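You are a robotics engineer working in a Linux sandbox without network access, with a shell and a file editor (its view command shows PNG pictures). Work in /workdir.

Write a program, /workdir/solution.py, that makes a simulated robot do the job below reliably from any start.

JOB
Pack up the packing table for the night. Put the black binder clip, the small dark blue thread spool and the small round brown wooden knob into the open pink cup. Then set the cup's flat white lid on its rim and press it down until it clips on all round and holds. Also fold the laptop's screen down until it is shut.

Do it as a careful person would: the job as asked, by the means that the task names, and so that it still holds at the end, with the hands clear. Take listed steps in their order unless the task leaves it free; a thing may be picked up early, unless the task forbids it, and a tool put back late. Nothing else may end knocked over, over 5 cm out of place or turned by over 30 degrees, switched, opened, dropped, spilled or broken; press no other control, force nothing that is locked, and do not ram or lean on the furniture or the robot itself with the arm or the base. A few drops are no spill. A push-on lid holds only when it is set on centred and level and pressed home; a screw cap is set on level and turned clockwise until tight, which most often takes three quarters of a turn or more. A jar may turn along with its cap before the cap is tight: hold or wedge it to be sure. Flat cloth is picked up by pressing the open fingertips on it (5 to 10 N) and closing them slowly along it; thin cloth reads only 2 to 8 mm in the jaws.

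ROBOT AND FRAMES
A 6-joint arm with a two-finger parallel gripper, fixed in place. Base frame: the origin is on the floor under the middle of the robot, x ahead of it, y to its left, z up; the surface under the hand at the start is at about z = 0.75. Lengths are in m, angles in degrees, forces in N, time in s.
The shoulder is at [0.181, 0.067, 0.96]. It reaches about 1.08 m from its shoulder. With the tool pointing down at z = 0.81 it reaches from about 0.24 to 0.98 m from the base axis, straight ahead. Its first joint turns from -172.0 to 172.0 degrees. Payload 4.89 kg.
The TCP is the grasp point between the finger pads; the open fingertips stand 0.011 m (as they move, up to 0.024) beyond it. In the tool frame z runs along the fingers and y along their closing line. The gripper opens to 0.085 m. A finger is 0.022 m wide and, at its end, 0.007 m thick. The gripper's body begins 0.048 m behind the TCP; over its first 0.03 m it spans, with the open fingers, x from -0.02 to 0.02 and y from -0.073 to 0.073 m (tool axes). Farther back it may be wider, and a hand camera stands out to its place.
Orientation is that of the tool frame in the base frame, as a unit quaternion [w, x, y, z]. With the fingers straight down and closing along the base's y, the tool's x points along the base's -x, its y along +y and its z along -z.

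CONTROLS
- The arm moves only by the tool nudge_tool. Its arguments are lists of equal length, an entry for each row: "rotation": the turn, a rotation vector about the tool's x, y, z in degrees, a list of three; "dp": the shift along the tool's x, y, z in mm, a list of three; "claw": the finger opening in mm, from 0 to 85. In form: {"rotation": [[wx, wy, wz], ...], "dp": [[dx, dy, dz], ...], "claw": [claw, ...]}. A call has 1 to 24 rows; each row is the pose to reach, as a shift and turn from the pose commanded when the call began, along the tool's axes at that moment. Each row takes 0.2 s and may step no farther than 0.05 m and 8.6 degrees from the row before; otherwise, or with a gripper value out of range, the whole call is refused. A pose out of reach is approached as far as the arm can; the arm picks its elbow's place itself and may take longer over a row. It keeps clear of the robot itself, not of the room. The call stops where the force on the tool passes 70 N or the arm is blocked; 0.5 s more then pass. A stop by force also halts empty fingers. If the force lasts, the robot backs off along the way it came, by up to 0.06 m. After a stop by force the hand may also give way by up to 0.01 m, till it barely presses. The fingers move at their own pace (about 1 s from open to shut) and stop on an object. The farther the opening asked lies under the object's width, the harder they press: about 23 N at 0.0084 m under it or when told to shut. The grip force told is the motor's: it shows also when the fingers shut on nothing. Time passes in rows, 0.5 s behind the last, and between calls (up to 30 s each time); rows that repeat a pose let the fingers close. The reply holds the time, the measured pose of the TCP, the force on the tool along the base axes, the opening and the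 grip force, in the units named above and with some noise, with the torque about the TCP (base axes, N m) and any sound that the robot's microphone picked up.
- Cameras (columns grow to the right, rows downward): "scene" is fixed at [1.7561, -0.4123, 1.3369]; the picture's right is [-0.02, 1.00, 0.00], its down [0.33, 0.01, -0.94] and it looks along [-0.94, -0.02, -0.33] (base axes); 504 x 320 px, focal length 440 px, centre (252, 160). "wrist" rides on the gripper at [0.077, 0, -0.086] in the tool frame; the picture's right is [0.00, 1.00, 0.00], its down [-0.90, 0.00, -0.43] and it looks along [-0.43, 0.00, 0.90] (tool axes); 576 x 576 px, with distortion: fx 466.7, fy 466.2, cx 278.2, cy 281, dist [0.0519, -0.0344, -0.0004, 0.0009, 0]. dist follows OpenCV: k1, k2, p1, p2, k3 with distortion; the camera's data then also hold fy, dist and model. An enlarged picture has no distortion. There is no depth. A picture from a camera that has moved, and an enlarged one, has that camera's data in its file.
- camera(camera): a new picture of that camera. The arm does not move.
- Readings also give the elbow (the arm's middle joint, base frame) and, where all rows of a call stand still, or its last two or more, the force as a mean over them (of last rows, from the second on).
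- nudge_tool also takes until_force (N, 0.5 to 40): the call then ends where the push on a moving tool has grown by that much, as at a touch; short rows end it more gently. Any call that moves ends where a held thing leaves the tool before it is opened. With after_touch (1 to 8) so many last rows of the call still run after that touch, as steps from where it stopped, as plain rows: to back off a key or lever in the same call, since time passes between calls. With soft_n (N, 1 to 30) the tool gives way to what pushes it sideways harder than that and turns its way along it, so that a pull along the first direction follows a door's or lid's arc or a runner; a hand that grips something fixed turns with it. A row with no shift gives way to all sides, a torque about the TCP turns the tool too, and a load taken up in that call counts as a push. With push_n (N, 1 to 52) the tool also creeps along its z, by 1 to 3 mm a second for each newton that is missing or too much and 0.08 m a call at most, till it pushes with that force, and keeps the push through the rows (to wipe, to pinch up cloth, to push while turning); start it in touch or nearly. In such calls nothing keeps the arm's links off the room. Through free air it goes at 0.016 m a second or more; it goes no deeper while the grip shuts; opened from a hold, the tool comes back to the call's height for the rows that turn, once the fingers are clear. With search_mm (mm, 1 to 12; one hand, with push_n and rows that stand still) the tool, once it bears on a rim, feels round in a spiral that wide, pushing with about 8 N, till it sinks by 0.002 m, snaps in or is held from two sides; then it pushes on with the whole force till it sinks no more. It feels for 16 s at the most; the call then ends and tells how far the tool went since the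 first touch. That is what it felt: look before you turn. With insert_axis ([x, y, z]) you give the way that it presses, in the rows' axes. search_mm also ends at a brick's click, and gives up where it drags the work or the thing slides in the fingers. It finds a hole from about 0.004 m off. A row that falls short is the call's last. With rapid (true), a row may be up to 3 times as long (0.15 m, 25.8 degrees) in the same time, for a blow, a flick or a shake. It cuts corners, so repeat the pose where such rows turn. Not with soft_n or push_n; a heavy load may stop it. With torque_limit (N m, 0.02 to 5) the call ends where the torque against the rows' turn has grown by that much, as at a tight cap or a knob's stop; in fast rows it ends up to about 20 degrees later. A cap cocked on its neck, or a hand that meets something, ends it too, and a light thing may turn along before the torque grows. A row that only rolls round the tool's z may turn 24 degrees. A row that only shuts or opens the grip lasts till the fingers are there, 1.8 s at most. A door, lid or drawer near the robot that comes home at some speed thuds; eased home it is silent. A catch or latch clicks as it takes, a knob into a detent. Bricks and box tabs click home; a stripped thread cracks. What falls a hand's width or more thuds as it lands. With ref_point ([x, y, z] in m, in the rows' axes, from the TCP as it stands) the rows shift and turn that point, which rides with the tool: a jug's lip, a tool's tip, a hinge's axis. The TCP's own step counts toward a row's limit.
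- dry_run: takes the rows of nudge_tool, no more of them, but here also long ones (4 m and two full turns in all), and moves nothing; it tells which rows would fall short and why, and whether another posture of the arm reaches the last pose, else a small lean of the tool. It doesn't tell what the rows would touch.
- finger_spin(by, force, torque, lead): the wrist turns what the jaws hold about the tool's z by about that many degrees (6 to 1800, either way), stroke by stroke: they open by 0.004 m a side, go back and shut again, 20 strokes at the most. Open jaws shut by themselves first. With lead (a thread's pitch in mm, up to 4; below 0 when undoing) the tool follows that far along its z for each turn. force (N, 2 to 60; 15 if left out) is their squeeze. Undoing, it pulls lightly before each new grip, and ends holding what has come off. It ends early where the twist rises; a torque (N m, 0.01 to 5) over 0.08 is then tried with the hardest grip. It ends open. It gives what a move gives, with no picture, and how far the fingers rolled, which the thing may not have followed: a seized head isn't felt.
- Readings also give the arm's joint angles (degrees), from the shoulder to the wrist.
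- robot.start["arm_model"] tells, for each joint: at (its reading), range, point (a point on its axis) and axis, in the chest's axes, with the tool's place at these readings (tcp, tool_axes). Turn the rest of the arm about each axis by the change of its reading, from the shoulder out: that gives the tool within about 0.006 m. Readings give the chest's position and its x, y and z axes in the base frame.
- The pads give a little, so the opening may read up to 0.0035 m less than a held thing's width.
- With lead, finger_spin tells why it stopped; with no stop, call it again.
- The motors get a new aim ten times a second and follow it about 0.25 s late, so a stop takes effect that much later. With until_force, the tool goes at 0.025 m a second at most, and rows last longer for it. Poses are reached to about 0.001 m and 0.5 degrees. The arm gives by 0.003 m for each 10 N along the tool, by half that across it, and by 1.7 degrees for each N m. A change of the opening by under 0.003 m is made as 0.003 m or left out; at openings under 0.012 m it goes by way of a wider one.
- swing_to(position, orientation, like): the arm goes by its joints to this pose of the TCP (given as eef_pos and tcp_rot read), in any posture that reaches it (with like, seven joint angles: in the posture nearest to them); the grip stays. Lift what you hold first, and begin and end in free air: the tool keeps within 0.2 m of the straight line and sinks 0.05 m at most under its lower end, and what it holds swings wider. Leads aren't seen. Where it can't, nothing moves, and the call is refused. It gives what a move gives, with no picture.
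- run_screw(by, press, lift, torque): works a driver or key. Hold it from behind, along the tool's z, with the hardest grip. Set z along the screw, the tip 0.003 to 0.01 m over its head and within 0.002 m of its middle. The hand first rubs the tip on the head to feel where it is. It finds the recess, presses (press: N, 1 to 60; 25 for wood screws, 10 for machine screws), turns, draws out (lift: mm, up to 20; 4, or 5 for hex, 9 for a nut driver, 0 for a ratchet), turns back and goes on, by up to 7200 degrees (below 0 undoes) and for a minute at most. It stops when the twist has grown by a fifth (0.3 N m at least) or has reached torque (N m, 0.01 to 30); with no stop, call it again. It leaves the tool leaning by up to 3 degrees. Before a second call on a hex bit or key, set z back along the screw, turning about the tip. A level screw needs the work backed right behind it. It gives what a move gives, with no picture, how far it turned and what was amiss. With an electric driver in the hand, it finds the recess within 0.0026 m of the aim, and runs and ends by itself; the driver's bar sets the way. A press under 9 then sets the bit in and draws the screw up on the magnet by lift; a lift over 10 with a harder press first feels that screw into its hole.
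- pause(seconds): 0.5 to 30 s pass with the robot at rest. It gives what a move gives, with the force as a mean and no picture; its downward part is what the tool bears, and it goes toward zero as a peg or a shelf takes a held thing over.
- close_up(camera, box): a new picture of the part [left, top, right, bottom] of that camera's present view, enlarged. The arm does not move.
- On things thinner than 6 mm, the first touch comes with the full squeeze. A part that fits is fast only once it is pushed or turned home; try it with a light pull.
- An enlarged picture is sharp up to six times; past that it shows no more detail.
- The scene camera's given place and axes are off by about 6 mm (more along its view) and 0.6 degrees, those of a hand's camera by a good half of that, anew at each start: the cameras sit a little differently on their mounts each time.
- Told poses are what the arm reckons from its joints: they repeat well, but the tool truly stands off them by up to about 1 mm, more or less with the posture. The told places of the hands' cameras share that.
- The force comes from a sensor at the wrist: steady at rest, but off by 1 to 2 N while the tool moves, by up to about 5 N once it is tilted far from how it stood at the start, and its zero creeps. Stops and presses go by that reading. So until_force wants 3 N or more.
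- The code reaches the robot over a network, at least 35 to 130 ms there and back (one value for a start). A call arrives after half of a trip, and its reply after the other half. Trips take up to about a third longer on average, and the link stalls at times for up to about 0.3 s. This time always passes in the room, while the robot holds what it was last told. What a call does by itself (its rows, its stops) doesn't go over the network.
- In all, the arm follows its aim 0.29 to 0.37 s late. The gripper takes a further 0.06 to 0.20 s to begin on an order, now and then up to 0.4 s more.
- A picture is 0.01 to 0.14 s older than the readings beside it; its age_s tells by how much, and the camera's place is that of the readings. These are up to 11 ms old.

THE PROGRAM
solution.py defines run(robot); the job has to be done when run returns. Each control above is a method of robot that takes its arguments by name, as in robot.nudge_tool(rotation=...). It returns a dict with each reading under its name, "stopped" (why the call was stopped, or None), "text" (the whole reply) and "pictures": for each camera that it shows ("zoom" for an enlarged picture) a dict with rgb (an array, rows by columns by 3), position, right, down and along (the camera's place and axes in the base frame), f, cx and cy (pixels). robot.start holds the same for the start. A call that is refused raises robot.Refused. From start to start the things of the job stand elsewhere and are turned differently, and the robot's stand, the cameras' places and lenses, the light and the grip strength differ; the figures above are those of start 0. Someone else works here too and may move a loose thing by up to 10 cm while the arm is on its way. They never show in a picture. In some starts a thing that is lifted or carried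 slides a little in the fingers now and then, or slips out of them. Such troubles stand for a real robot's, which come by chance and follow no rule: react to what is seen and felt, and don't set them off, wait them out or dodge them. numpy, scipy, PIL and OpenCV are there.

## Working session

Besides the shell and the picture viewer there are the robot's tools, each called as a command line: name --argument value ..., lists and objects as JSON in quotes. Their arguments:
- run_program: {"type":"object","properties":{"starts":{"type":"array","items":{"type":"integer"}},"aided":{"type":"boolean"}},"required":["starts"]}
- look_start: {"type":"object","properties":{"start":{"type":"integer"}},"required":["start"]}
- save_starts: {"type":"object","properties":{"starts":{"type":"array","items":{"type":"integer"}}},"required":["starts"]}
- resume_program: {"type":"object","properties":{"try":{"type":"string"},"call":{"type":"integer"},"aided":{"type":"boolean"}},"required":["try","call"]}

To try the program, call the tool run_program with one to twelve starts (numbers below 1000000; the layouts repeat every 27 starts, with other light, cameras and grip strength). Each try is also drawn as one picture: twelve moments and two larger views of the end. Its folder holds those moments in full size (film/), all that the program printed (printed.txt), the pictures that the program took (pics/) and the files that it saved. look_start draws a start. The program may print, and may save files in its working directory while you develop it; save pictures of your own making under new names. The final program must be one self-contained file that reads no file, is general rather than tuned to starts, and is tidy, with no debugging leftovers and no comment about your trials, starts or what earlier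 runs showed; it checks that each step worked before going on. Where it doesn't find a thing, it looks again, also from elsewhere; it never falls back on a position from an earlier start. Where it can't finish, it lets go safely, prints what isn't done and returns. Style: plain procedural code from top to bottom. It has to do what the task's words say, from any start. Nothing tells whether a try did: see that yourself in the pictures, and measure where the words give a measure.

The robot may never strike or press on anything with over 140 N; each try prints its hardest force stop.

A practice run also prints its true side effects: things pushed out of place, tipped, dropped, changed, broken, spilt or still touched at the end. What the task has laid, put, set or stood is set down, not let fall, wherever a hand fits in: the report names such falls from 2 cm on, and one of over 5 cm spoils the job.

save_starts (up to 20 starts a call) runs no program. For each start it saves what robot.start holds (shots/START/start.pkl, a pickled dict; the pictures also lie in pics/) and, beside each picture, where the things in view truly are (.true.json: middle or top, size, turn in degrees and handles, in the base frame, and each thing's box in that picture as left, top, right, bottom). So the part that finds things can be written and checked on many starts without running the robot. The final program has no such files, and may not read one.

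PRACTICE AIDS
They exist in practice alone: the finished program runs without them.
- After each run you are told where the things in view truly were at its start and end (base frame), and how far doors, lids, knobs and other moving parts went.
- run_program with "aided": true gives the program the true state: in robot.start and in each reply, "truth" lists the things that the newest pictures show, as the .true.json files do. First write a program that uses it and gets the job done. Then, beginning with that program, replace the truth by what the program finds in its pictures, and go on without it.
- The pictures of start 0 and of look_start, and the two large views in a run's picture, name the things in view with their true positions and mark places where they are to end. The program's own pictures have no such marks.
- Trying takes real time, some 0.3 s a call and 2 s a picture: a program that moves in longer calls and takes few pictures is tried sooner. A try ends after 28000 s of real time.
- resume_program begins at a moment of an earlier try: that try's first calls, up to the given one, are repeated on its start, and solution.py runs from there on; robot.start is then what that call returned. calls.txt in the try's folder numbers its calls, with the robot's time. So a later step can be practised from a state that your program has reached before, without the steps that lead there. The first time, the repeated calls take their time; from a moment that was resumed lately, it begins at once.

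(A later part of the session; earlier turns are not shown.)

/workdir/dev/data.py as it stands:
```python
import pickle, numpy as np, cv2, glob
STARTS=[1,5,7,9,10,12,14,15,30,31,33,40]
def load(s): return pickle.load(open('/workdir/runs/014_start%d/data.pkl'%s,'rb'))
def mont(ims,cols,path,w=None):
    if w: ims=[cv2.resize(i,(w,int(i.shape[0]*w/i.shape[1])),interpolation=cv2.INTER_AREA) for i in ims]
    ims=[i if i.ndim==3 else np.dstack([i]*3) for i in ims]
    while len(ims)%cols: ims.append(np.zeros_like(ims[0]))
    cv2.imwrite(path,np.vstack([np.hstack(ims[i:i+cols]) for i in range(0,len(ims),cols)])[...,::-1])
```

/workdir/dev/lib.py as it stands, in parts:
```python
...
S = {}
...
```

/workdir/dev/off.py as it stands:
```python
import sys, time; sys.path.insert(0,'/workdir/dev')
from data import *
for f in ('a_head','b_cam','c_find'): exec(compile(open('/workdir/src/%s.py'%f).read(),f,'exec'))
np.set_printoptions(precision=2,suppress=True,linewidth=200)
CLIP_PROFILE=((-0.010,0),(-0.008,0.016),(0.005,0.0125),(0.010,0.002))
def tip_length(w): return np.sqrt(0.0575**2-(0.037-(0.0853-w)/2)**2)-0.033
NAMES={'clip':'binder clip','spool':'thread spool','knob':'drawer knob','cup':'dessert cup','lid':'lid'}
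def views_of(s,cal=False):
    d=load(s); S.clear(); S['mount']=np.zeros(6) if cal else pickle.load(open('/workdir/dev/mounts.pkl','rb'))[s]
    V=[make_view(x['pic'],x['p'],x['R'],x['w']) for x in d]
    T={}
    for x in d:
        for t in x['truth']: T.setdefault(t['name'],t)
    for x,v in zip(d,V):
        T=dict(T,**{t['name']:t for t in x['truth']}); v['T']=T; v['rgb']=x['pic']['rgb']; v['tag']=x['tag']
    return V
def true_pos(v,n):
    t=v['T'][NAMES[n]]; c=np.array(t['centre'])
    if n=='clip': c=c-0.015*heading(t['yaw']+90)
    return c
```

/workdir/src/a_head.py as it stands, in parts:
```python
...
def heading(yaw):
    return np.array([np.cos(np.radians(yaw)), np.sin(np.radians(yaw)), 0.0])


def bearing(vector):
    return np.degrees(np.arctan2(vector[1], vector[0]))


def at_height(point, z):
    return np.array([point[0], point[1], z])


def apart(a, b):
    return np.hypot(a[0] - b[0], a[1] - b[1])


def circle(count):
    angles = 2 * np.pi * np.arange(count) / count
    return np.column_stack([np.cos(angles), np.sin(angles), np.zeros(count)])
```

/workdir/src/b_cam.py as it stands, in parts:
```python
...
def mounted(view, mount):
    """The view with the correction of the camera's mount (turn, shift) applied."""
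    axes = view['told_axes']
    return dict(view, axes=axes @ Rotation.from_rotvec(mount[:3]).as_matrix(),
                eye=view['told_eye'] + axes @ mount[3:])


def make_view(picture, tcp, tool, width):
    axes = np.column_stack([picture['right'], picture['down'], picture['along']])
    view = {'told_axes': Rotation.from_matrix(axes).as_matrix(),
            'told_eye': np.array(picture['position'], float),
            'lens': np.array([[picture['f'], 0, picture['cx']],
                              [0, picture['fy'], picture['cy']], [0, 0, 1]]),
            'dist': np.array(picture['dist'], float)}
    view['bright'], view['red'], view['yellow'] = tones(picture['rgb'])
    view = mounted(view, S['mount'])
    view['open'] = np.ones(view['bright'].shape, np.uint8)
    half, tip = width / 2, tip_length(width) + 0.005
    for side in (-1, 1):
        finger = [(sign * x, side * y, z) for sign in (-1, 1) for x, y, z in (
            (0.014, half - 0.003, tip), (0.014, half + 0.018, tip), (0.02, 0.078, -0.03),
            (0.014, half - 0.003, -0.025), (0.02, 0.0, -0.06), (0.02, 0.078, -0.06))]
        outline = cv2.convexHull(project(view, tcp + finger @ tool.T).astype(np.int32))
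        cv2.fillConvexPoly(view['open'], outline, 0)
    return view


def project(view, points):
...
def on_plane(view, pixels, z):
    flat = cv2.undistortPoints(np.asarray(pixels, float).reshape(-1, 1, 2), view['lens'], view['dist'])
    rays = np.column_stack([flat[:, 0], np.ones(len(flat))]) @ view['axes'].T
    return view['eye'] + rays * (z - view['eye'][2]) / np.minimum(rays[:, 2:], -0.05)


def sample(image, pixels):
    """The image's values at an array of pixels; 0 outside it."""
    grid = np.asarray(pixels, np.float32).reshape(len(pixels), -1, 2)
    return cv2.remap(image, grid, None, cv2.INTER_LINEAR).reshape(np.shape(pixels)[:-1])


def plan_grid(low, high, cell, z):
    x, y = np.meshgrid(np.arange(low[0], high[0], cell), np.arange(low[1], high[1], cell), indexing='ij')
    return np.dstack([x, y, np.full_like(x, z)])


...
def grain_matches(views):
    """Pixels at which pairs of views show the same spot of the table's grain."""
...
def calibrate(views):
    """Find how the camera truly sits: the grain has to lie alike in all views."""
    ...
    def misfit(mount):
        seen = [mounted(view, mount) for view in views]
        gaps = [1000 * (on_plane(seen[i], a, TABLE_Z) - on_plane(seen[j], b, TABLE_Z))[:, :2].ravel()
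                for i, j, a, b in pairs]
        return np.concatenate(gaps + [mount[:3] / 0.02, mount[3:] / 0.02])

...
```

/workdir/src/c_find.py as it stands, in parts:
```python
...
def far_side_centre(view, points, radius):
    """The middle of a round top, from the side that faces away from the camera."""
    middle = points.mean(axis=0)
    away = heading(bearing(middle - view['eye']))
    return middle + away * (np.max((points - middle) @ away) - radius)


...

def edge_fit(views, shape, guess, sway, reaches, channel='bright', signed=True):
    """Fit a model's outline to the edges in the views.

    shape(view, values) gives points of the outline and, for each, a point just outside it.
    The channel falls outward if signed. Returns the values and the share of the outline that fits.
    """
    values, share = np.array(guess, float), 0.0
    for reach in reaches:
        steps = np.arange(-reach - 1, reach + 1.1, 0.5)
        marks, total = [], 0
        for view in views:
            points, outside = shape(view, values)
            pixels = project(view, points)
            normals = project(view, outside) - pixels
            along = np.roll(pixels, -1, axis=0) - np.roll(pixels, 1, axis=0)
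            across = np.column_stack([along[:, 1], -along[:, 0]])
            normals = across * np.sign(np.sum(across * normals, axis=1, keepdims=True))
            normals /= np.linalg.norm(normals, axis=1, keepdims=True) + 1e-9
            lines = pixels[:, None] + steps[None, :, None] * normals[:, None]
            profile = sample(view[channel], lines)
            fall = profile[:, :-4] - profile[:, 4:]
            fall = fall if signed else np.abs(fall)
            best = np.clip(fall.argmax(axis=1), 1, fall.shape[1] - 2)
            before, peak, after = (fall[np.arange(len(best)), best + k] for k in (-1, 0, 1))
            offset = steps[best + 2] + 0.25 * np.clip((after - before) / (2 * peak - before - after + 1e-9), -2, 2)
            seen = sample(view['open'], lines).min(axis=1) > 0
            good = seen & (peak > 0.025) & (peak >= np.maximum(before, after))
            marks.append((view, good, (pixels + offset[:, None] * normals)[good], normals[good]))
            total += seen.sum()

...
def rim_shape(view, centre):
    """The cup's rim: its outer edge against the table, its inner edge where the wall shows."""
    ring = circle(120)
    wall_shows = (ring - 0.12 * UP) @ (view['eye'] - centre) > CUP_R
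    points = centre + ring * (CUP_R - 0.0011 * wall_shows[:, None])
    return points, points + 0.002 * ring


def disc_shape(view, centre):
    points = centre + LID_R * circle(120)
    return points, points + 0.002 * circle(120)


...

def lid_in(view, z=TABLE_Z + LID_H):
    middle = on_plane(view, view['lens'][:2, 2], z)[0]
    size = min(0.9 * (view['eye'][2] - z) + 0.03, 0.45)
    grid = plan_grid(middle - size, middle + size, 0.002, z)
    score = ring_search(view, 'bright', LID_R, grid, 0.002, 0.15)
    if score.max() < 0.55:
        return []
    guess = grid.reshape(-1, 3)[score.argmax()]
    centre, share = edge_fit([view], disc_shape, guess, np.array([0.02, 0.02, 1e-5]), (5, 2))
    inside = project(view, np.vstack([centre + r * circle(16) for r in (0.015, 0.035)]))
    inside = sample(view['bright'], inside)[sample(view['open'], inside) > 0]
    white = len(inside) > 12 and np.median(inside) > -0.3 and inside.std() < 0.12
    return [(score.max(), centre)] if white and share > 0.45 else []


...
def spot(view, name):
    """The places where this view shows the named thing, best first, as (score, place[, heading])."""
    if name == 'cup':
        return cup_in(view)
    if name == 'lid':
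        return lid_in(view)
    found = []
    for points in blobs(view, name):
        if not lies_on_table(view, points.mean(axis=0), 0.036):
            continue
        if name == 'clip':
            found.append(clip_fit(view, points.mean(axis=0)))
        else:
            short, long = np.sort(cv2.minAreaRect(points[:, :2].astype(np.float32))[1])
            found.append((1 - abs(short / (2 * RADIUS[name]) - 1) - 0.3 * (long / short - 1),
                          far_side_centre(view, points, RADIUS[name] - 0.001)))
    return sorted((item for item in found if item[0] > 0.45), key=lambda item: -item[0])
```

```bash
cd /workdir; cat > dev/t2.py <<'E'
from off import *
np.set_printoptions(precision=1,suppress=True,linewidth=200)
for s in STARTS:
    V=views_of(s); print(s,V[0]['lens'][[0,1,0,1],[0,1,2,2]],V[0]['dist'][:2]*100)
    for n in ('cup','lid','spool','clip'):
        line=''
        for k,v in enumerate(V):
            c=true_pos(v,n)
            ok=[x for x in spot(v,n) if apart(x[1],c)<0.008]
            if ok: line+=' %d:%s'%(k,1000*(ok[0][1]-c)[:2])
        print('  ',n,line)
    if s==14: break
E
python dev/t2.py | awk '{$1=$1};1'
```

```text
1 [466.7 466.2 278.2 281. ] [ 5.2 -3.4]
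cup 3:[-0.2 -2.7] 4:[ 0.2 -2.4] 5:[ 0.7 -1.9] 6:[ 0.5 -1.2] 8:[ 0.5 -1.8]
lid 3:[ 0.5 -1.3] 4:[ 0.7 -1.6] 5:[-0.5 -1.3] 6:[ 0.7 -0.6] 7:[ 0.4 -0.9] 9:[ 1.2 -0.7]
spool 1:[ 0.8 -2. ] 3:[-0.7 -2.2] 6:[-0.2 -1.7] 11:[ 0.3 -2. ]
clip 0:[-0.1 -2.3] 1:[-1.7 -0.9] 12:[ 1.8 -1.5]
5 [466.7 466.2 278.2 281. ] [ 5.2 -3.4]
cup 3:[-0.8 -1.9] 4:[-0.7 -2.2] 5:[-0.5 -2. ] 6:[-0.8 -1.9] 7:[-0.8 -1.9] 8:[-0.2 -1.7]
lid 1:[-0.6 -2.2] 2:[ 0.8 -0.9] 3:[-0.4 -2.6] 4:[-0.5 -2.8] 6:[-0.5 -0.6] 7:[-0.5 -0.7]
spool 1:[-0.8 -1.5] 2:[ 0.3 -2.1] 3:[-0.6 -2.2] 11:[ 0.6 -1.9]
clip 0:[ 1.2 -2.4] 2:[ 0.2 -0.8] 12:[ 1.6 -0.6]
7 [466.7 466.2 278.2 281. ] [ 5.2 -3.4]
cup 3:[-1.6 -1.1] 4:[-2.1 -1. ] 5:[-0.5 -0.6] 6:[-2. -1.]
lid 1:[-1.7 0.3] 2:[-0.1 0.4] 3:[-1.2 -0.8] 4:[-1.2 -1. ] 5:[-1.9 -0.4] 6:[-1.5 -1.1] 7:[-1.1 -1.3] 10:[-0.7 -0.3]
spool 0:[-2.4 0.4] 1:[-2.2 -0.8] 11:[-1.4 -0.1]
clip 0:[-2.1 -0.6] 12:[-0.2 -0.9]
9 [466.7 466.2 278.2 281. ] [ 5.2 -3.4]
cup 3:[-2.2 -1.6] 4:[-2.3 -1.5] 5:[-2.1 -1.3] 6:[-2.4 0.5] 7:[-2.2 -1.6]
lid 1:[-1.4 -0.5] 2:[-0.3 0.3] 3:[-1.3 -1. ] 4:[-1.2 -1.3] 6:[-1.5 -1.5] 7:[-1.5 -1.6]
spool 0:[-2.4 -0.4] 1:[-2. -1.6] 2:[-1. -1.9] 11:[-1.2 -0.1]
clip 1:[-0.1 0.5] 12:[-1.4 0.4]
10 [466.7 466.2 278.2 281. ] [ 5.2 -3.4]
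cup 3:[-1.5 -0.4] 4:[-1.6 -0. ] 8:[-1.1 0.1]
lid 1:[-1.1 -0.3] 2:[0.6 1. ] 3:[-1. -0.8] 4:[-1.4 -0.6] 6:[-1.8 -1. ] 7:[-1.2 -1.2]
spool 0:[-1.3 -0. ] 1:[-1.3 -0.4] 11:[-2.1 0.5]
clip 0:[ 0.2 -1.4] 1:[-0.8 0.9] 2:[0.2 0.1] 12:[ 0.5 -1.2]
12 [466.7 466.2 278.2 281. ] [ 5.2 -3.4]
cup 3:[-1.8 0.3] 4:[-1.8 0.4] 8:[-1.6 0. ]
lid 3:[-0.7 1.2] 4:[-1.2 0.1] 5:[-2.3 0.8] 6:[-0.3 1.2]
spool 0:[-1.5 0.5] 2:[-1.3 -1. ] 11:[-0.6 0.2]
clip 0:[-0.7 -0.3] 1:[-0.4 -0.2] 12:[-0.6 -0.6]
14 [466.7 466.2 278.2 281. ] [ 5.2 -3.4]
cup 3:[-2.2 1.1] 4:[-2. 0.9] 6:[-2. 1.1] 7:[-1.8 0.7] 8:[-1.3 1.4]
lid 2:[-1.7 1.2] 3:[-1.4 1.1] 4:[-1.5 0.9] 5:[-2.4 1.9] 6:[-1.6 1. ] 7:[-1.4 2.4]
spool 0:[-1.3 1.7] 1:[-1.9 0.6] 11:[-1.5 1.2]
clip 0:[-1.9 1.3] 12:[-0.6 -0.1]
```

```bash
cd /workdir; grep -H inhand runs/0{09,10,11}_*/printed.txt; cat > dev/t3.py <<'E'
from off import *
np.set_printoptions(precision=1,suppress=True,linewidth=200)
for s in (5,14,30):
    d=load(s)
    for x in d[3:9]:
        p=x['pic']; M=np.column_stack([p['right'],p['down'],p['along']])
        print(s,1000*x['R'].T@(p['position']-x['p']),Rot.from_matrix(x['R'].T@M).as_euler('xyz',degrees=True)*10)
E
sed -i '1a from scipy.spatial.transform import Rotation as Rot' dev/t3.py; python dev/t3.py; for s in 0 1 5 14; do python -c "
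import pickle; d=pickle.load(open('shots/$s/start.pkl','rb')); print(d['eef_pos'],d['chest position'],d['joint angles'], d['pictures']['wrist']['position'])"; done
```

```text
runs/010_start0/printed.txt:inhand [-35.7  -0.2   9.4]
runs/010_start2/printed.txt:inhand [-39.4  -0.    8.6]
runs/010_start3/printed.txt:inhand [-35.3   0.1   8.6]
runs/010_start8/printed.txt:inhand [-35.8   0.3   8.7]
5 [ 76.7  -1.3 -86.5] [-255.7    0.2  900.8]
5 [ 75.3  -0.8 -86.7] [-254.7    0.9  899.7]
5 [ 75.5   0.6 -86.9] [-253.9    1.7  900.3]
5 [ 75.8  -1.2 -86.8] [-255.5    1.4  900. ]
5 [ 77.2  -1.3 -86.5] [-254.9    0.1  901.1]
5 [ 75.8  -1.4 -86.6] [-255.3    1.2  900.2]
14 [ 78.6   0.7 -86.4] [-255.     0.1  900.5]
14 [ 78.1  -1.1 -86.5] [-254.8   -0.9  900.7]
14 [ 76.7  -1.8 -86.7] [-254.1   -0.8  899.9]
14 [ 78.3  -0.7 -86.4] [-254.     0.4  900.2]
14 [ 77.8   1.3 -86.6] [-254.5    0.3  900. ]
14 [ 78.4  -0.8 -87. ] [-254.7    0.5  900.6]
30 [ 77.1   1.9 -86.5] [-252.9   -0.2  900.4]
30 [ 78.7   0.8 -86.7] [-254.7   -2.1  900.3]
30 [ 78.3  -0.9 -86.6] [-255.4   -0.7  900.7]
30 [ 78.2   0.9 -86.4] [-253.3   -0.9  899.8]
30 [ 76.4   2.1 -86.5] [-253.7    1.1  900.6]
30 [ 78.2   0.9 -87. ] [-253.9   -0.2  900.5]
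[0.4186, -0.3672, 1.1141] [-0.0, 0.0002, 0.9601] [-60.8, 0.6, 0.0, 93.7, 94.3, 90.0, -60.8] [ 0.3437 -0.3677  1.2009]
[0.2957, -0.4001, 1.1277] [0.0, 0.0001, 0.9601] [-76.2, -6.4, 0.0, 98.3, 91.9, 90.0, -76.2] [ 0.2196 -0.4016  1.2142]
[0.3125, -0.4653, 1.1372] [0.0, -0.0001, 0.9601] [-76.2, 2.7, 0.0, 88.1, 90.8, 90.0, -76.1] [ 0.235  -0.4668  1.224 ]
[0.4213, -0.3627, 1.1138] [0.0001, -0.0001, 0.9601] [-60.3, 0.4, 0.0, 93.9, 94.3, 90.0, -60.3] [ 0.3429 -0.3615  1.2006]
```

```bash
cd /workdir; cat > dev/t4.py <<'E'
from off import *
import off
np.set_printoptions(precision=1,suppress=True,linewidth=200)
for s in STARTS:
  for mode in ('told','tcp','mix'):
    d=load(s); V=views_of(s,True)
    M0=d[0]['R'].T@V[0]['told_axes']
    for x,v in zip(d,V):
        if mode!='told': v['told_eye']=x['p']+x['R']@[0.077,0,-0.086]
        if mode=='tcp': v['told_axes']=x['R']@M0
    V=[mounted(v,S['mount']) for v in V]
    calibrate(V[3:11]); V=[mounted(v,S['mount']) for v in V]
    prs=grain_matches(V[3:11]); W=V[3:11]
    g=np.concatenate([1000*(on_plane(W[i],a,TABLE_Z)-on_plane(W[j],b,TABLE_Z))[:,:2].ravel() for i,j,a,b in prs])
    e=[1000*(r[0][1]-true_pos(v,'cup'))[:2] for v in V for r in [spot(v,'cup')] if r]
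    print(s,mode,'res %.3f'%np.median(np.abs(g)),np.degrees(S['mount'][:3])*10,S['mount'][3:]*1000,'cup',np.median(e,0))
E
python dev/t4.py
```

```text
1 told res 0.180 [ 0.4 -0.1  1.5] [-1.9 -3.4 -6.2] cup [ 0.6 -2.1]
1 tcp res 0.265 [ 0.5 -1.   2.4] [-2.1 -3.  -6.1] cup [-0.6 -0.3]
1 mix res 0.186 [0.3 0.2 2.4] [-2.2 -3.  -6.4] cup [-0.3 -0.7]
5 told res 0.167 [ 1.  -0.8  1.1] [ 1.3 -0.4  0.1] cup [-0.8 -1.9]
5 tcp res 0.336 [ 1.4  0.6 -0.9] [ 0.6 -0.9 -0.9] cup [-0.8  0.1]
5 mix res 0.164 [ 1.2 -0.5  0.1] [ 1.   0.2 -0.2] cup [-0.3 -0.6]
7 told res 0.194 [-3.5  2.9 -0.8] [-2.2  0.2 -6.3] cup [-1.7 -0.9]
7 tcp res 0.302 [-3.4  2.7 -1.9] [-1.3  1.1 -5.8] cup [-0.1  0.4]
7 mix res 0.301 [-3.   2.3  0.3] [-1.9  0.8 -6.7] cup [-0.9  0. ]
9 told res 0.226 [ 1.6 -2.2 -0.2] [0.3 0.2 7. ] cup [-2.4 -1.3]
9 tcp res 0.499 [ 0.6 -1.4 -1.9] [-0.2  0.3  5.3] cup [-0.5  0.1]
9 mix res 0.263 [ 2.8 -1.9 -0.6] [0.2 1.5 6.6] cup [-0.4 -0.5]
10 told res 0.206 [-0.   0.9 -1.3] [-1.9  0.3  2. ] cup [-1.6 -0. ]
10 tcp res 0.308 [-0.2  0.4 -1.9] [-2.2  0.4  2.1] cup [-1.1  0.1]
10 mix res 0.172 [-0.2  0.6 -1.1] [-1.6  0.5  1.9] cup [-0.9  0.9]
12 told res 0.212 [-3.2  0.6 -1.7] [-1.6  0.1 -0.7] cup [-1.8  0.3]
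12 tcp res 0.282 [-3.8  0.6 -2.6] [-1.5  0.6 -2.2] cup [-0.  -0.3]
12 mix res 0.133 [-3.8  0.1 -1.3] [-1.3 -0.1 -0.8] cup [-0.7 -0.5]
14 told res 0.156 [-1.7  2.7  0.7] [ 3.6 -0.4 -3.7] cup [-2.   0.9]
14 tcp res 0.285 [-1.4  2.7 -1.6] [ 3.9 -0.7 -3.3] cup [-0.2 -0. ]
14 mix res 0.210 [-1.5  3.2  0.9] [ 3.1  0.2 -4.1] cup [-0.7 -0.1]
15 told res 0.263 [ 0.9 -2.7  2.1] [-1.5 -0.5 -0.2] cup [ 0.9 -1.1]
15 tcp res 0.458 [-0.4 -4.4  1.7] [-0.5 -1.4 -0.3] cup [-0.9 -0.4]
15 mix res 0.179 [ 1.9 -2.5  2. ] [-1.6  0.6 -0.3] cup [-0.9 -0.6]
30 told res 0.167 [-3.3  2.   1.1] [-1.9 -2.2 13.5] cup [-2.   1.2]
30 tcp res 0.254 [-3.7 -0.3 -0.8] [-0.3 -1.7 14. ] cup [-1.1  0. ]
30 mix res 0.225 [-3.5  2.5  1.7] [-2.  -2.  12.8] cup [-2.1 -0.7]
31 told res 0.175 [-4.3 -1.3 -1.8] [-1.3  3.7 -9.1] cup [-0.8  0.9]
31 tcp res 0.271 [-4.7  0.  -2.2] [-1.9  3.4 -8.7] cup [-0.6  0.2]
31 mix res 0.165 [-4.7 -1.1 -1.4] [-1.4  3.6 -7.7] cup [-0.5 -0.3]
33 told res 0.196 [-0.3 -3.7 -0.5] [-0.5 -0.5  2.6] cup [0.2 1.9]
33 tcp res 0.324 [-1.4 -5.3 -0.3] [1.  0.  2.1] cup [-0.1  1.1]
33 mix res 0.207 [-0.2 -4.6 -1.1] [0.1 0.  1.9] cup [-0.6  1.1]
40 told res 0.189 [-4.6 -2.9 -2. ] [-3.7  0.5  0.3] cup [ 0.4 -0.7]
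40 tcp res 0.394 [-4.2 -4.  -0.8] [-3.7  1.5 -0.3] cup [-0.6  0.2]
40 mix res 0.127 [-4.6 -3.2 -0.7] [-3.7  0.9  0.1] cup [-0.5  0.3]
```

```bash
cd /workdir; cat > dev/t5.py <<'E'
from off import *
np.set_printoptions(precision=2,suppress=True,linewidth=200)
for s in STARTS:
    d=load(s)
    A=np.vstack([np.c_[x['R'],np.eye(3)] for x in d]); b=1000*np.concatenate([x['pic']['position']-x['p'] for x in d])
    m=np.linalg.lstsq(A,b,rcond=None)[0]
    Ms=Rotation.from_matrix([x['R'].T@np.column_stack([x['pic'][k] for k in ('right','down','along')]) for x in d])
    dev=np.degrees((Ms*Ms.mean().inv()).as_rotvec())
    w=np.array([x['R']@e for x,e in zip(d,dev)])
    A2=np.vstack([np.c_[x['R'],np.eye(3)] for x in d]); m2=np.linalg.lstsq(A2,w.ravel(),rcond=None)[0]
    print(s,m,'res',(A@m-b).reshape(-1,3).std(0),'rot sd',dev.std(0),m2[3:],(A2@m2-w.ravel()).reshape(-1,3).std(0))
print(d[3]['p'],Rotation.from_matrix(d[3]['R']).as_quat())
for x in d: print(1000*(x['pic']['position']-x['p']-x['R']@[0.077,0,-0.0865]))
E
python dev/t5.py; grep -m3 tcp_rot -r runs/014_start5/ --include=*.txt | head -3
```

```text
1 [ 76.84  -0.   -86.52   0.65  -1.77   0.14] res [0.12 0.21 0.14] rot sd [0.05 0.04 0.04] [-0.02  0.05  0.02] [0.04 0.04 0.04]
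5 [ 76.66  -0.02 -86.09  -0.43  -1.34   0.52] res [0.24 0.1  0.08] rot sd [0.08 0.07 0.05] [-0.06 -0.14 -0.52] [0.04 0.04 0.04]
7 [ 76.81  -0.03 -85.6   -0.92  -0.92   0.92] res [0.16 0.13 0.12] rot sd [0.05 0.05 0.06] [-0.01  0.02  0.12] [0.04 0.05 0.05]
9 [ 76.81  -0.02 -86.22  -1.84  -0.57   0.49] res [0.18 0.17 0.15] rot sd [0.07 0.06 0.03] [-0.01 -0.1  -0.23] [0.03 0.06 0.03]
10 [ 76.89   0.04 -86.61  -0.94  -0.95  -0.09] res [0.14 0.11 0.18] rot sd [0.06 0.09 0.05] [ 0.12 -0.03  0.02] [0.05 0.05 0.05]
12 [ 76.83  -0.13 -86.06  -1.09   0.78   0.44] res [0.16 0.14 0.13] rot sd [0.05 0.06 0.06] [-0.03 -0.   -0.04] [0.05 0.05 0.06]
14 [ 76.84   0.06 -85.88  -1.55   0.97   0.81] res [0.21 0.1  0.09] rot sd [0.05 0.05 0.04] [ 0.05 -0.01  0.13] [0.03 0.04 0.04]
15 [ 76.88   0.   -85.68   1.7   -0.64   0.97] res [0.16 0.13 0.15] rot sd [0.04 0.03 0.04] [-0.01  0.02 -0.09] [0.03 0.04 0.04]
30 [ 76.84   0.17 -86.42   0.03   1.74   0.21] res [0.17 0.13 0.17] rot sd [0.09 0.07 0.05] [ 0.04  0.14 -0.05] [0.04 0.04 0.05]
31 [ 76.39  -0.01 -85.2   -0.56   1.4    0.51] res [0.14 0.15 0.16] rot sd [0.06 0.05 0.05] [-0.06 -0.04 -0.16] [0.03 0.06 0.05]
33 [ 76.82  -0.1  -85.89   1.05   0.94   0.6 ] res [0.18 0.17 0.18] rot sd [0.06 0.07 0.04] [-0.05  0.12  0.12] [0.03 0.04 0.04]
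40 [ 76.75   0.01 -86.29   0.49  -1.18   0.28] res [0.15 0.17 0.15] rot sd [0.05 0.04 0.05] [ 0.01 -0.01  0.19] [0.05 0.03 0.04]
[ 0.38 -0.66  1.2 ] [ 0.13  0.99  0.01 -0.07]
[ 0.55 -1.61 -0.15]
[ 0.67 -1.01  0.13]
[ 0.6  -1.13 -0.  ]
[ 0.78 -1.33  0.14]
[ 0.65 -1.42  0.12]
[ 0.26 -1.29 -0.02]
[ 0.21 -1.59  0.28]
[ 0.76 -1.06  0.09]
[ 0.69 -1.38 -0.16]
[ 0.83 -1.28  0.16]
[ 0.74 -1.46  0.12]
[ 0.91 -1.17 -0.14]
[ 0.72 -0.93  0.11]
```

```bash
cd /workdir; cat > dev/t6.py <<'E'
from off import *
np.set_printoptions(precision=1,suppress=True,linewidth=200)
def mnt(view,m):
    a=view['told_axes']; W=Rotation.from_rotvec([m[6],m[7],0]).as_matrix()
    return dict(view,axes=W@a@Rotation.from_rotvec(m[:3]).as_matrix(),eye=view['told_eye']+a@m[3:6])
def shape(view,v):
    ring=circle(120); c=v[:3]
    ws=(ring-0.12*UP)@(view['eye']-c)>CUP_R
    p=c+ring*np.where(ws,v[4],v[3])[:,None]; return p,p+0.002*ring
R={}
for s in STARTS:
  for mode in ('tcp','mix'):
    d=load(s); V=views_of(s,True)
    M0=d[0]['R'].T@V[0]['told_axes']
    for x,v in zip(d,V):
        v['told_eye']=x['p']+x['R']@[0.077,0,-0.086]
        if mode=='tcp': v['told_axes']=x['R']@M0
    m=np.zeros(8); V=[mnt(v,m) for v in V]; W=V[3:11]; prs=grain_matches(W)
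    def mis(m):
        U=[mnt(v,m) for v in W]
        return np.concatenate([1000*(on_plane(U[i],a,TABLE_Z)-on_plane(U[j],b,TABLE_Z))[:,:2].ravel() for i,j,a,b in prs]+[m[:6]/0.02,m[6:]/(0.02 if mode=='mix' else 1e-6)])
    for sc in (2,.4): m=least_squares(mis,m,loss='cauchy',f_scale=sc,x_scale=0.003).x if mode=='mix' else np.r_[least_squares(lambda q:mis(np.r_[q,0,0]),m[:6],loss='cauchy',f_scale=sc,x_scale=0.003).x,0,0]
    V=[mnt(v,m) for v in V]
    c=at_height(true_pos(V[8],'cup'),RIM_Z)
    U=[v for v in V if sample(v['open'],project(v,c+0.03*circle(8))).min()>0 and apart(true_pos(v,'cup'),c)<1e-3]
    val,sh=edge_fit(U,shape,np.r_[c,.045,.044],np.full(5,.02),(6,3,2,2),'red')
    v1,sh1=edge_fit([V[8]],shape,np.r_[c,.045,.044],np.array([.02,.02,1e-5,.02,.02]),(6,3,2,2),'red')
    e=1000*(val-np.r_[c,0,0]); e1=1000*(v1-np.r_[c,0,0]); R.setdefault(mode,[]).append(np.r_[e,e1])
    print(s,mode,'res %.3f'%np.median(np.abs(mis(m))),np.degrees(m[[0,1,2,6,7]])*10,m[3:6]*1000,'cup',e,'%.2f'%sh,e1,'%.2f'%sh1)
np.set_printoptions(precision=2)
for k in R: print(k,np.mean(R[k],0),np.std(R[k],0))
E
python dev/t6.py
```

```text
1 tcp res 0.294 [ 0.5 -1.   2.4  0.   0. ] [-2.1 -3.  -6.1] cup [-0.8 -0.   0.1 44.2 43.6] 0.92 [-0.6  0.3 -0.  44.6 43.3] 0.96
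1 mix res 0.168 [-0.1 -0.5  2.4  1.  -0.4] [-1.7 -3.3 -6.7] cup [-0.6  0.5  0.6 44.2 43.6] 0.92 [-0.1  0.5 -0.  44.8 43.6] 0.96
5 tcp res 0.353 [ 1.4  0.6 -0.9  0.   0. ] [ 0.6 -0.9 -0.9] cup [-0.9  0.5  1.  44.3 43.6] 0.96 [-0.6  0.4 -0.  44.7 43.7] 0.93
5 mix res 0.168 [ 1.  -0.1  0.2 -0.3  0.5] [ 0.6  0.1 -0.2] cup [-0.5 -0.5  0.4 44.3 43.6] 0.92 [-0.1 -0.4 -0.  44.6 43.6] 0.92
7 tcp res 0.324 [-3.4  2.7 -1.9  0.   0. ] [-1.3  1.1 -5.8] cup [ 0.1  1.1  0.3 44.2 43.2] 0.91 [ 0.3  0.9 -0.  44.3 43.3] 0.89
7 mix res 0.302 [-2.1  2.9 -0.1 -1.6 -0.2] [-2.4  1.5 -6.5] cup [-0.7  0.2  1.8 44.1 43.2] 0.94 [-0.2 -0.5 -0.  44.6 43.7] 0.89
9 tcp res 0.503 [ 0.6 -1.4 -1.9  0.   0. ] [-0.2  0.3  5.3] cup [-1.1  0.8  1.8 44.3 43.4] 0.84 [-0.6  0.1 -0.  44.9 43.9] 0.87
9 mix res 0.218 [ 1.7 -0.2 -0.1 -1.1  2.1] [-1.2  0.7  6.3] cup [-1.4 -1.  -0.4 44.4 43.7] 0.87 [-1.2 -0.7 -0.  44.7 43.6] 0.88
10 tcp res 0.324 [-0.2  0.4 -1.9  0.   0. ] [-2.2  0.4  2.1] cup [-0.4  0.5 -0.7 44.7 43.7] 0.92 [-0.7  1.  -0.  44.6 43.4] 0.94
10 mix res 0.161 [ 0.4  1.1 -1.6 -1.2 -0.1] [-2.   0.9  1.9] cup [-0.1  0.2 -0.  44.4 43.8] 0.88 [ 0.   0.6 -0.  44.7 43.6] 0.93
12 tcp res 0.307 [-3.8  0.6 -2.6  0.   0. ] [-1.5  0.6 -2.2] cup [-0.3  0.5  0.9 44.7 43.3] 0.91 [ 0.3 -1.1  0.  45.3 44.6] 0.77
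12 mix res 0.147 [-3.7  0.1 -1.4 -0.1 -0.1] [-1.3  0.  -0.8] cup [-0.7  0.3  0.5 44.5 43.3] 0.92 [-0.7  0.1 -0.  44.6 43.3] 0.77
14 tcp res 0.318 [-1.4  2.7 -1.6  0.   0. ] [ 3.9 -0.7 -3.3] cup [ 0.1  0.7 -0.5 44.4 43.6] 0.90 [-0.2  1.3 -0.  44.3 43.4] 0.87
14 mix res 0.218 [-0.6  3.2  0.5 -0.9 -0.6] [ 3.2  0.8 -3.9] cup [-0.1  0.5  1.2 44.3 43.4] 0.92 [ 0.3 -0.2  0.  44.7 43.7] 0.81
15 tcp res 0.442 [-0.4 -4.4  1.7  0.   0. ] [-0.5 -1.4 -0.3] cup [ 0.2 -1.8 -4.  44.6 44.2] 0.85 [-0.9  1.9 -0.  44.5 43.3] 0.92
15 mix res 0.194 [ 2.3 -2.4  2.  -0.5 -0.2] [-1.6  0.9 -0.2] cup [-0.5 -0.1  0.5 44.3 43.3] 0.89 [-0.6  0.  -0.  44.7 43.4] 0.90
30 tcp res 0.292 [-3.7 -0.3 -0.8  0.   0. ] [-0.3 -1.7 14. ] cup [-0.4  0.4 -0.6 44.6 43.7] 0.90 [-0.7  1.  -0.  44.5 43.4] 0.89
30 mix res 0.189 [-2.1  1.   1.1 -0.1 -2.2] [-0.8 -0.9 13.2] cup [-0.3 -0.7 -0.3 44.4 44.2] 0.81 [-0.3  0.2 -0.  44.9 43.7] 0.88
31 tcp res 0.285 [-4.7  0.  -2.2  0.   0. ] [-1.9  3.4 -8.7] cup [-0.5  0.2 -0.4 44.7 43.8] 0.88 [-1.   0.7 -0.  44.8 43.5] 0.73
31 mix res 0.142 [-4.5 -2.  -1.4  0.7 -0.9] [-0.7  3.7 -7.7] cup [-0.   0.6  0.2 44.4 43.5] 0.89 [ 0.1  0.6 -0.  44.7 43.4] 0.73
33 tcp res 0.347 [-1.4 -5.3 -0.3  0.   0. ] [1.  0.  2.1] cup [-0.   2.3  0.4 44.3 43.3] 0.89 [ 0.2  2.3 -0.  44.5 43.4] 0.88
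33 mix res 0.196 [-0.3 -3.2 -0.9 -1.2  1.2] [-1.   0.   1.9] cup [-1.5  0.9  0.3 44.5 43.4] 0.91 [-1.4  0.9 -0.  44.6 43.5] 0.87
40 tcp res 0.397 [-4.2 -4.  -0.8  0.   0. ] [-3.7  1.5 -0.3] cup [-0.5  0.5 -0.6 45.  43.7] 0.90 [-0.6  1.  -0.  44.8 43.5] 0.92
40 mix res 0.118 [-4.5 -2.8 -0.7 -0.4  0.3] [-4.   1.   0.1] cup [-0.5  0.5 -0.6 44.9 43.7] 0.88 [-0.6  1.  -0.  44.7 43.5] 0.88
tcp [-0.38  0.47 -0.19 44.5  43.58 -0.43  0.81 -0.   44.66 43.57] [0.4  0.88 1.38 0.24 0.25 0.43 0.84 0.   0.25 0.36]
mix [-0.57  0.12  0.35 44.39 43.56 -0.4   0.18 -0.   44.68 43.55] [0.45 0.54 0.64 0.19 0.25 0.51 0.53 0.   0.08 0.13]
```

```bash
cd /workdir; python - <<'E'
import re
s=open('src/b_cam.py').read()
s=s.replace('''    """The view with the correction of the camera's mount (turn, shift) applied."""
    axes = view['told_axes']
    return dict(view, axes=axes @ Rotation.from_rotvec(mount[:3]).as_matrix(),
                eye=view['told_eye'] + axes @ mount[3:])
''','''    """The view with the camera's corrections applied: turn and shift on its mount, tilt to the table."""
    axes = view['told_axes']
    tilt = Rotation.from_rotvec([mount[6], mount[7], 0]).as_matrix()
    return dict(view, axes=tilt @ axes @ Rotation.from_rotvec(mount[:3]).as_matrix(),
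                eye=view['told_eye'] + axes @ mount[3:6])
''')
s=s.replace("'told_eye': np.array(picture['position'], float),","'told_eye': tcp + tool @ S['camera_place'],")
s=s.replace("[mount[:3] / 0.02, mount[3:] / 0.02]","[mount[:6] / 0.02, mount[6:] / 0.002]")
open('src/b_cam.py','w').write(s)
s=open('src/c_find.py').read()
s=s.replace("ring * (CUP_R - 0.0011 * wall_shows[:, None])","ring * np.where(wall_shows, CUP_R - 0.00145, CUP_R - 0.0003)[:, None]")
open('src/c_find.py','w').write(s)
s=open('dev/off.py').read()
s=s.replace("S['mount']=np.zeros(6) if cal else pickle.load(open('/workdir/dev/mounts.pkl','rb'))[s]","S['camera_place']=np.array([.077,0,-.086]); S['mount']=np.zeros(8) if cal else pickle.load(open('/workdir/dev/mounts8.pkl','rb'))[s]")
open('dev/off.py','w').write(s)
E
cat > dev/t7.py <<'E'
from off import *
out={}
for s in STARTS:
    V=views_of(s,True); ok=calibrate(V[3:11]); out[s]=S['mount']; print(s,ok,np.degrees(S['mount'][[0,1,2,6,7]]),S['mount'][3:6]*1000)
pickle.dump(out,open('/workdir/dev/mounts8.pkl','wb'))
ims=[]
for s in STARTS:
    V=views_of(s); v=V[9]; c=at_height(true_pos(v,'lid'),TABLE_Z+LID_H)
    a0=bearing(v['eye']-c)
    ring=np.array([heading(a0+a) for a in np.arange(-180,180,0.4)])
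    P=c+np.arange(0.040,0.060,0.00016)[:,None,None]*ring[None]
    im=np.clip(150+200*sample(v['bright'],project(v,P)),0,255).astype(np.uint8); im=np.dstack([im]*3); im[56,::12]=(255,0,0); im[-1]=0
    ims.append(im)
mont(ims,2,'/workdir/m.png')
E
python dev/t7.py
```

```text
1 True [-0.01 -0.04  0.24  0.1  -0.03] [-1.75 -3.31 -6.68]
5 True [ 0.1  -0.01  0.02 -0.02  0.04] [ 0.64  0.09 -0.21]
7 True [-0.22  0.29 -0.   -0.15 -0.01] [-2.43  1.45 -6.6 ]
9 True [ 0.17 -0.02 -0.01 -0.11  0.21] [-1.2   0.74  6.31]
10 True [ 0.03  0.12 -0.15 -0.11 -0.  ] [-2.    0.91  1.95]
12 True [-0.37  0.01 -0.14 -0.01 -0.01] [-1.29 -0.01 -0.8 ]
14 True [-0.06  0.32  0.06 -0.09 -0.06] [ 3.2   0.78 -3.85]
15 True [ 0.22 -0.24  0.2  -0.04 -0.01] [-1.61  0.83 -0.19]
30 True [-0.21  0.1   0.11 -0.01 -0.22] [-0.81 -0.99 13.24]
31 True [-0.45 -0.2  -0.15  0.06 -0.09] [-0.7   3.72 -7.65]
33 True [-0.03 -0.32 -0.09 -0.12  0.12] [-1.02  0.03  1.9 ]
40 True [-0.45 -0.28 -0.07 -0.04  0.03] [-4.02  1.02  0.13]
```

View /workdir/m.png

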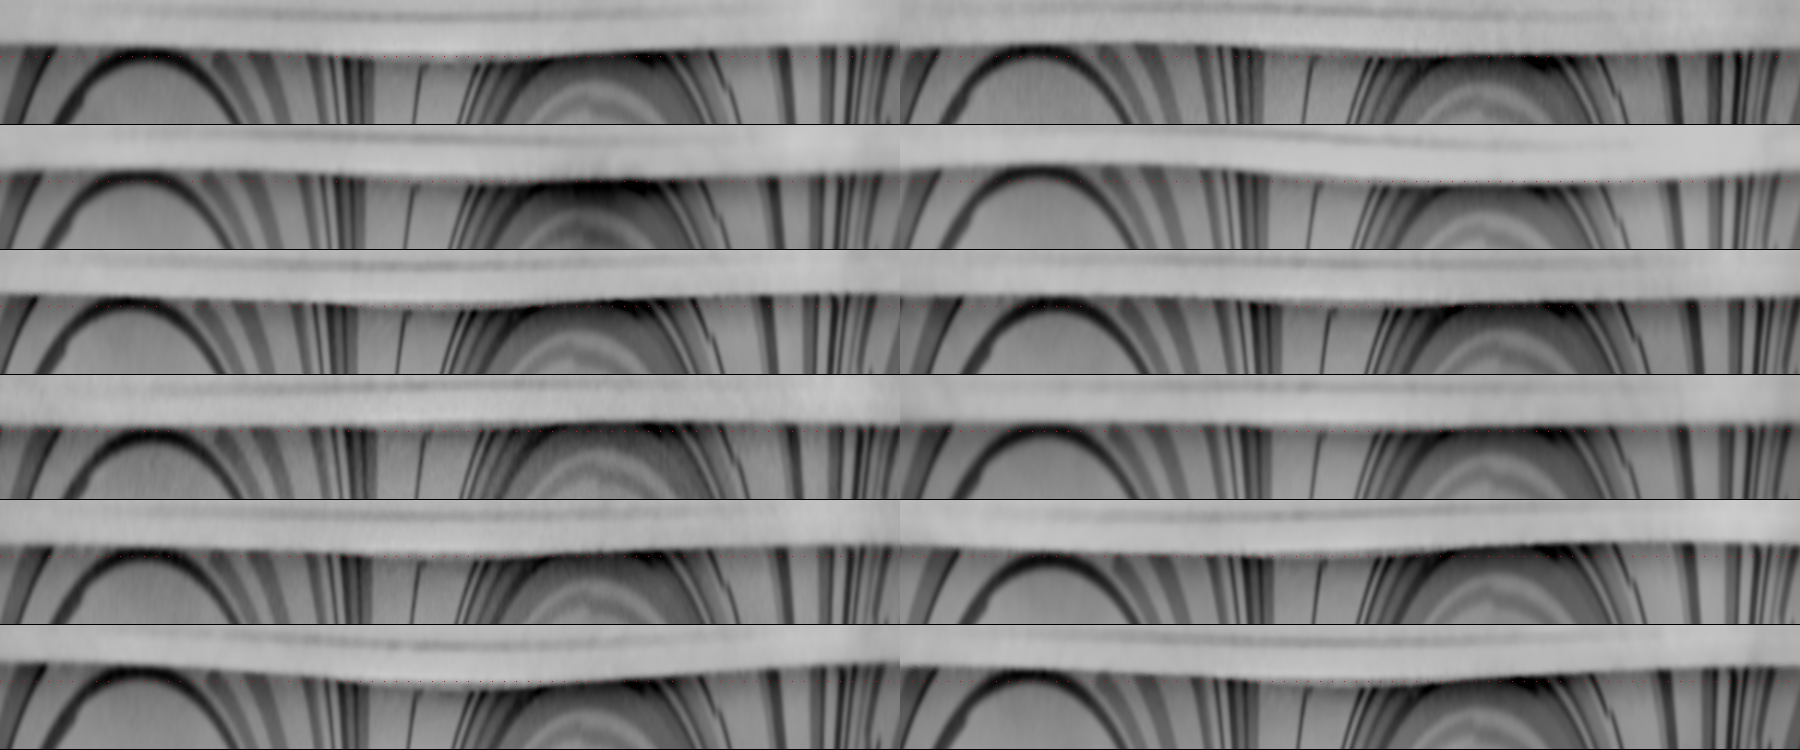

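```bash
cd /workdir; cat > dev/t8.py <<'E'
from off import *
def lshape(view,c,prof,normal=UP):
    ring=circle(120)
    P=c+np.array([r*ring+z*normal for r,z in prof])
    out=np.cross(np.cross(normal,ring),P[0]-view['eye']); out*=np.sign(np.sum(out*ring,1,keepdims=True))
    p=P[np.argmax(np.sum(P*out,2),0),np.arange(120)]
    return p,p+0.002*ring
R=[]
for s in STARTS:
    V=views_of(s); c=at_height(true_pos(V[9],'lid'),TABLE_Z)
    U=[v for v in V[5:] if sample(v['open'],project(v,c+0.03*circle(8))).min()>0]
    sh=lambda view,q: lshape(view,at_height(q,TABLE_Z),[(q[2],q[3]),(q[4],q[5])])
    val,share=edge_fit(U,sh,np.r_[c[:2],.048,.008,.048,0.0],np.array([.02]*6),(5,3,2,2))
    R.append(1000*(val-np.r_[c[:2],0,0,0,0])); print(s,len(U),R[-1],share)
print(np.mean(R,0),np.std(R,0))
E
python dev/t8.py
```

```text
1 4 [-0.11  0.35 48.1   8.3  48.29  7.34] 0.9666666666666667
5 4 [-0.47 -0.66 48.03  8.33 47.23  2.98] 0.975
7 4 [-0.26 -0.56 48.29  7.38 48.29  7.38] 0.9666666666666667
9 4 [-1.17 -0.87 48.08  8.04 48.33  6.91] 0.9729166666666667
10 4 [ 0.14  0.15 48.12  7.61 48.17  7.03] 0.9729166666666667
12 4 [-0.23 -0.53 48.13  7.64 46.23  0.4 ] 0.975
14 4 [ 0.52 -0.27 48.04  8.39 48.17  4.03] 0.96875
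15 4 [-0.02 -0.46 48.07  8.13 48.25  7.52] 0.9791666666666666
30 4 [ 0.08 -0.11 48.35  7.31 48.43  6.34] 0.9729166666666667
31 4 [ 0.8   0.32 48.09  7.59 46.21  0.  ] 0.9791666666666666
33 4 [-0.88  0.48 48.17  7.29 48.23  2.12] 0.96875
40 4 [-0.23  0.25 48.1   7.45 48.24  5.97] 0.9541666666666667
[-0.15 -0.16 48.13  7.79 47.84  4.83] [0.52 0.44 0.09 0.4  0.78 2.7 ]
```

```bash
cd /workdir; python - <<'E'
s=open('src/c_find.py').read()
s=s.replace("points = centre + LID_R * circle(120)","points = centre + (LID_R - 0.0009) * circle(120)")
s=s.replace("def lid_in(view, z=TABLE_Z + LID_H):","def lid_in(view, z=TABLE_Z + LID_H - 0.0017):")
s=s.replace("channel='bright', signed=True):","channel='bright', sign=1):")
s=s.replace("    The channel falls outward if signed. Returns the values and the share of the outline that fits.","    The channel falls outward (sign 1), rises (-1) or does either (0).\n    Returns the values and the share of the outline that fits.")
s=s.replace("fall = fall if signed else np.abs(fall)","fall = sign * fall if sign else np.abs(fall)")
s=s.replace("far_side_centre(view, points, RADIUS[name] - 0.001)","far_side_centre(view, points, RADIUS[name] - (0.003 if name == 'knob' else 0.001))")
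s+='''def screen_way(yaw, angle):
    """From the hinge towards the top edge of the screen."""
    return heading(yaw) * np.cos(np.radians(angle)) + UP * np.sin(np.radians(angle))


def laptop_shape(view, laptop):
    """The outer edges of the deck and of the screen; a laptop is (hinge x, hinge y, yaw, angle)."""
    side = heading(laptop[2] + 90)
    points, outside = [], []
    for z, way, sense in ((DECK_Z - 0.004, heading(laptop[2]), 1), (HINGE_Z, screen_way(*laptop[2:]), -1)):
        half = sense * side * LAPTOP_W / 2
        corners = at_height(laptop, z) + np.array([-half, -half + LAPTOP_D * way, half + LAPTOP_D * way, half])
        for start, end, out in zip(corners, corners[1:], (-sense * side, way, sense * side)):
            points.append(np.linspace(start, end, 32)[1:-1])
            outside.append(points[-1] + 0.002 * out)
    return np.vstack(points), np.vstack(outside)


def laptop_in(view, yaws=range(-180, 180, 3)):
    """The laptop that this view shows from above its keys, or None."""
    middle = on_plane(view, view['lens'][:2, 2], DECK_Z)[0]
    grid = plan_grid(middle - 0.5, middle + 0.5, 0.005, DECK_Z)
    pixels = project(view, grid)
    casing = ((view['yellow'] < -0.025) & (view['bright'] < -0.1)) | (view['bright'] < -1.1)
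    plan = sample(np.where(casing, 1, -1).astype(np.float32) * view['open'], pixels)
    spread = plan_grid((-0.3, -0.3), (0.3001, 0.3001), 0.005, 0)
    best = (0.0, None)
    for yaw in yaws:
        ahead, aside = spread @ heading(yaw), np.abs(spread @ heading(yaw + 90))
        deck = (ahead > 0) & (ahead < LAPTOP_D) & (aside < LAPTOP_W / 2)
        border = (ahead > 0) & (ahead < LAPTOP_D + 0.025) & (aside < LAPTOP_W / 2 + 0.025) & ~deck
        score = cv2.filter2D(plan, -1, deck / deck.sum() - border / border.sum(), borderType=cv2.BORDER_CONSTANT)
        if score.max() > best[0]:
            best = (score.max(), [*grid.reshape(-1, 3)[score.argmax(), :2], yaw])
    if best[0] < 0.8:
        return None
    fits = [edge_fit([view], laptop_shape, np.array([*best[1], angle]), np.array([0.02, 0.02, 5, 20]),
                     (12, 6, 2), sign=-1) for angle in range(0, 140, 8)]
    laptop, share = max(fits, key=lambda fit: fit[1])
    print(best[0],share,end=' ')
    return laptop if share > 0.3 else None


'''
open('src/c_find.py','w').write(s)
E
cat > dev/t9.py <<'E'
from off import *
ims=[]
for s in STARTS:
    V=views_of(s); v=V[2]; t=time.time(); L=laptop_in(v); T=v['T']
    print(s,L if L is None else (1000*(L[:2]-T['laptop lid']['pivot'][:2]),L[2:]),'%.1f'%(time.time()-t),T.get('laptop',''))
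    im=v['rgb'].copy()
    if L is not None:
        for q in project(v,laptop_shape(v,L)[0]): cv2.circle(im,tuple(q.round().astype(int)),1,(255,0,0),-1)
    ims.append(im)
mont(ims[::2],3,'/workdir/m.png')
E
python dev/t9.py
```

```text
1.3976791 0.2288135593220339 1 None 1.4 {'name': 'laptop', 'centre': [0.73, -0.45, 0.757], 'size': [0.32, 0.22, 0.014], 'yaw': 102.0, 'tilt': 0, 'foot_top_z': [0.75, 0.764]}
1.3614255 0.30578512396694213 5 (array([66.8 , 21.51]), array([-157.51,   86.31])) 1.4 {'name': 'laptop', 'centre': [0.78, -0.35, 0.757], 'size': [0.32, 0.22, 0.014], 'yaw': 102.0, 'tilt': 0, 'foot_top_z': [0.75, 0.764]}
1.4055445 0.2777777777777778 7 None 1.3 {'name': 'laptop', 'centre': [0.73, -0.35, 0.757], 'size': [0.32, 0.22, 0.014], 'yaw': 102.0, 'tilt': 0, 'foot_top_z': [0.75, 0.764]}
1.4302857 0.3055555555555556 9 (array([-54.42,  41.2 ]), array([-65.76,  55.75])) 1.6 {'name': 'laptop', 'centre': [0.73, -0.35, 0.757], 'size': [0.32, 0.22, 0.014], 'yaw': 102.0, 'tilt': 0, 'foot_top_z': [0.75, 0.764]}
1.354318 0.24778761061946902 10 None 1.5 {'name': 'laptop', 'centre': [0.78, -0.35, 0.757], 'size': [0.32, 0.22, 0.014], 'yaw': 102.0, 'tilt': 0, 'foot_top_z': [0.75, 0.764]}
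1.4689049 0.32222222222222224 12 (array([-23.32, -60.3 ]), array([98.59,  8.7 ])) 1.2 {'name': 'laptop', 'centre': [0.68, -0.45, 0.757], 'size': [0.32, 0.22, 0.014], 'yaw': 102.0, 'tilt': 0, 'foot_top_z': [0.75, 0.764]}
1.3482467 0.28888888888888886 14 None 1.6 {'name': 'laptop', 'centre': [0.73, -0.4, 0.757], 'size': [0.32, 0.22, 0.014], 'yaw': 102.0, 'tilt': 0, 'foot_top_z': [0.75, 0.764]}
1.5676471 0.2722222222222222 15 None 1.3 {'name': 'laptop', 'centre': [0.68, -0.35, 0.757], 'size': [0.32, 0.22, 0.014], 'yaw': 102.0, 'tilt': 0, 'foot_top_z': [0.75, 0.764]}
1.4238089 0.2681564245810056 30 None 1.5 {'name': 'laptop', 'centre': [0.73, -0.4, 0.757], 'size': [0.32, 0.22, 0.014], 'yaw': 102.0, 'tilt': 0, 'foot_top_z': [0.75, 0.764]}
1.4889445 0.24444444444444444 31 None 1.3 {'name': 'laptop', 'centre': [0.73, -0.45, 0.757], 'size': [0.32, 0.22, 0.014], 'yaw': 102.0, 'tilt': 0, 'foot_top_z': [0.75, 0.764]}
1.419033 0.28888888888888886 33 None 1.4 {'name': 'laptop', 'centre': [0.73, -0.35, 0.757], 'size': [0.32, 0.22, 0.014], 'yaw': 102.0, 'tilt': 0, 'foot_top_z': [0.75, 0.764]}
1.2306771 0.41414141414141414 40 (array([53.35, 11.65]), array([-180.68,  114.23])) 1.5 {'name': 'laptop', 'centre': [0.78, -0.4, 0.757], 'size': [0.32, 0.22, 0.014], 'yaw': 102.0, 'tilt': 0, 'foot_top_z': [0.75, 0.764]}
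```

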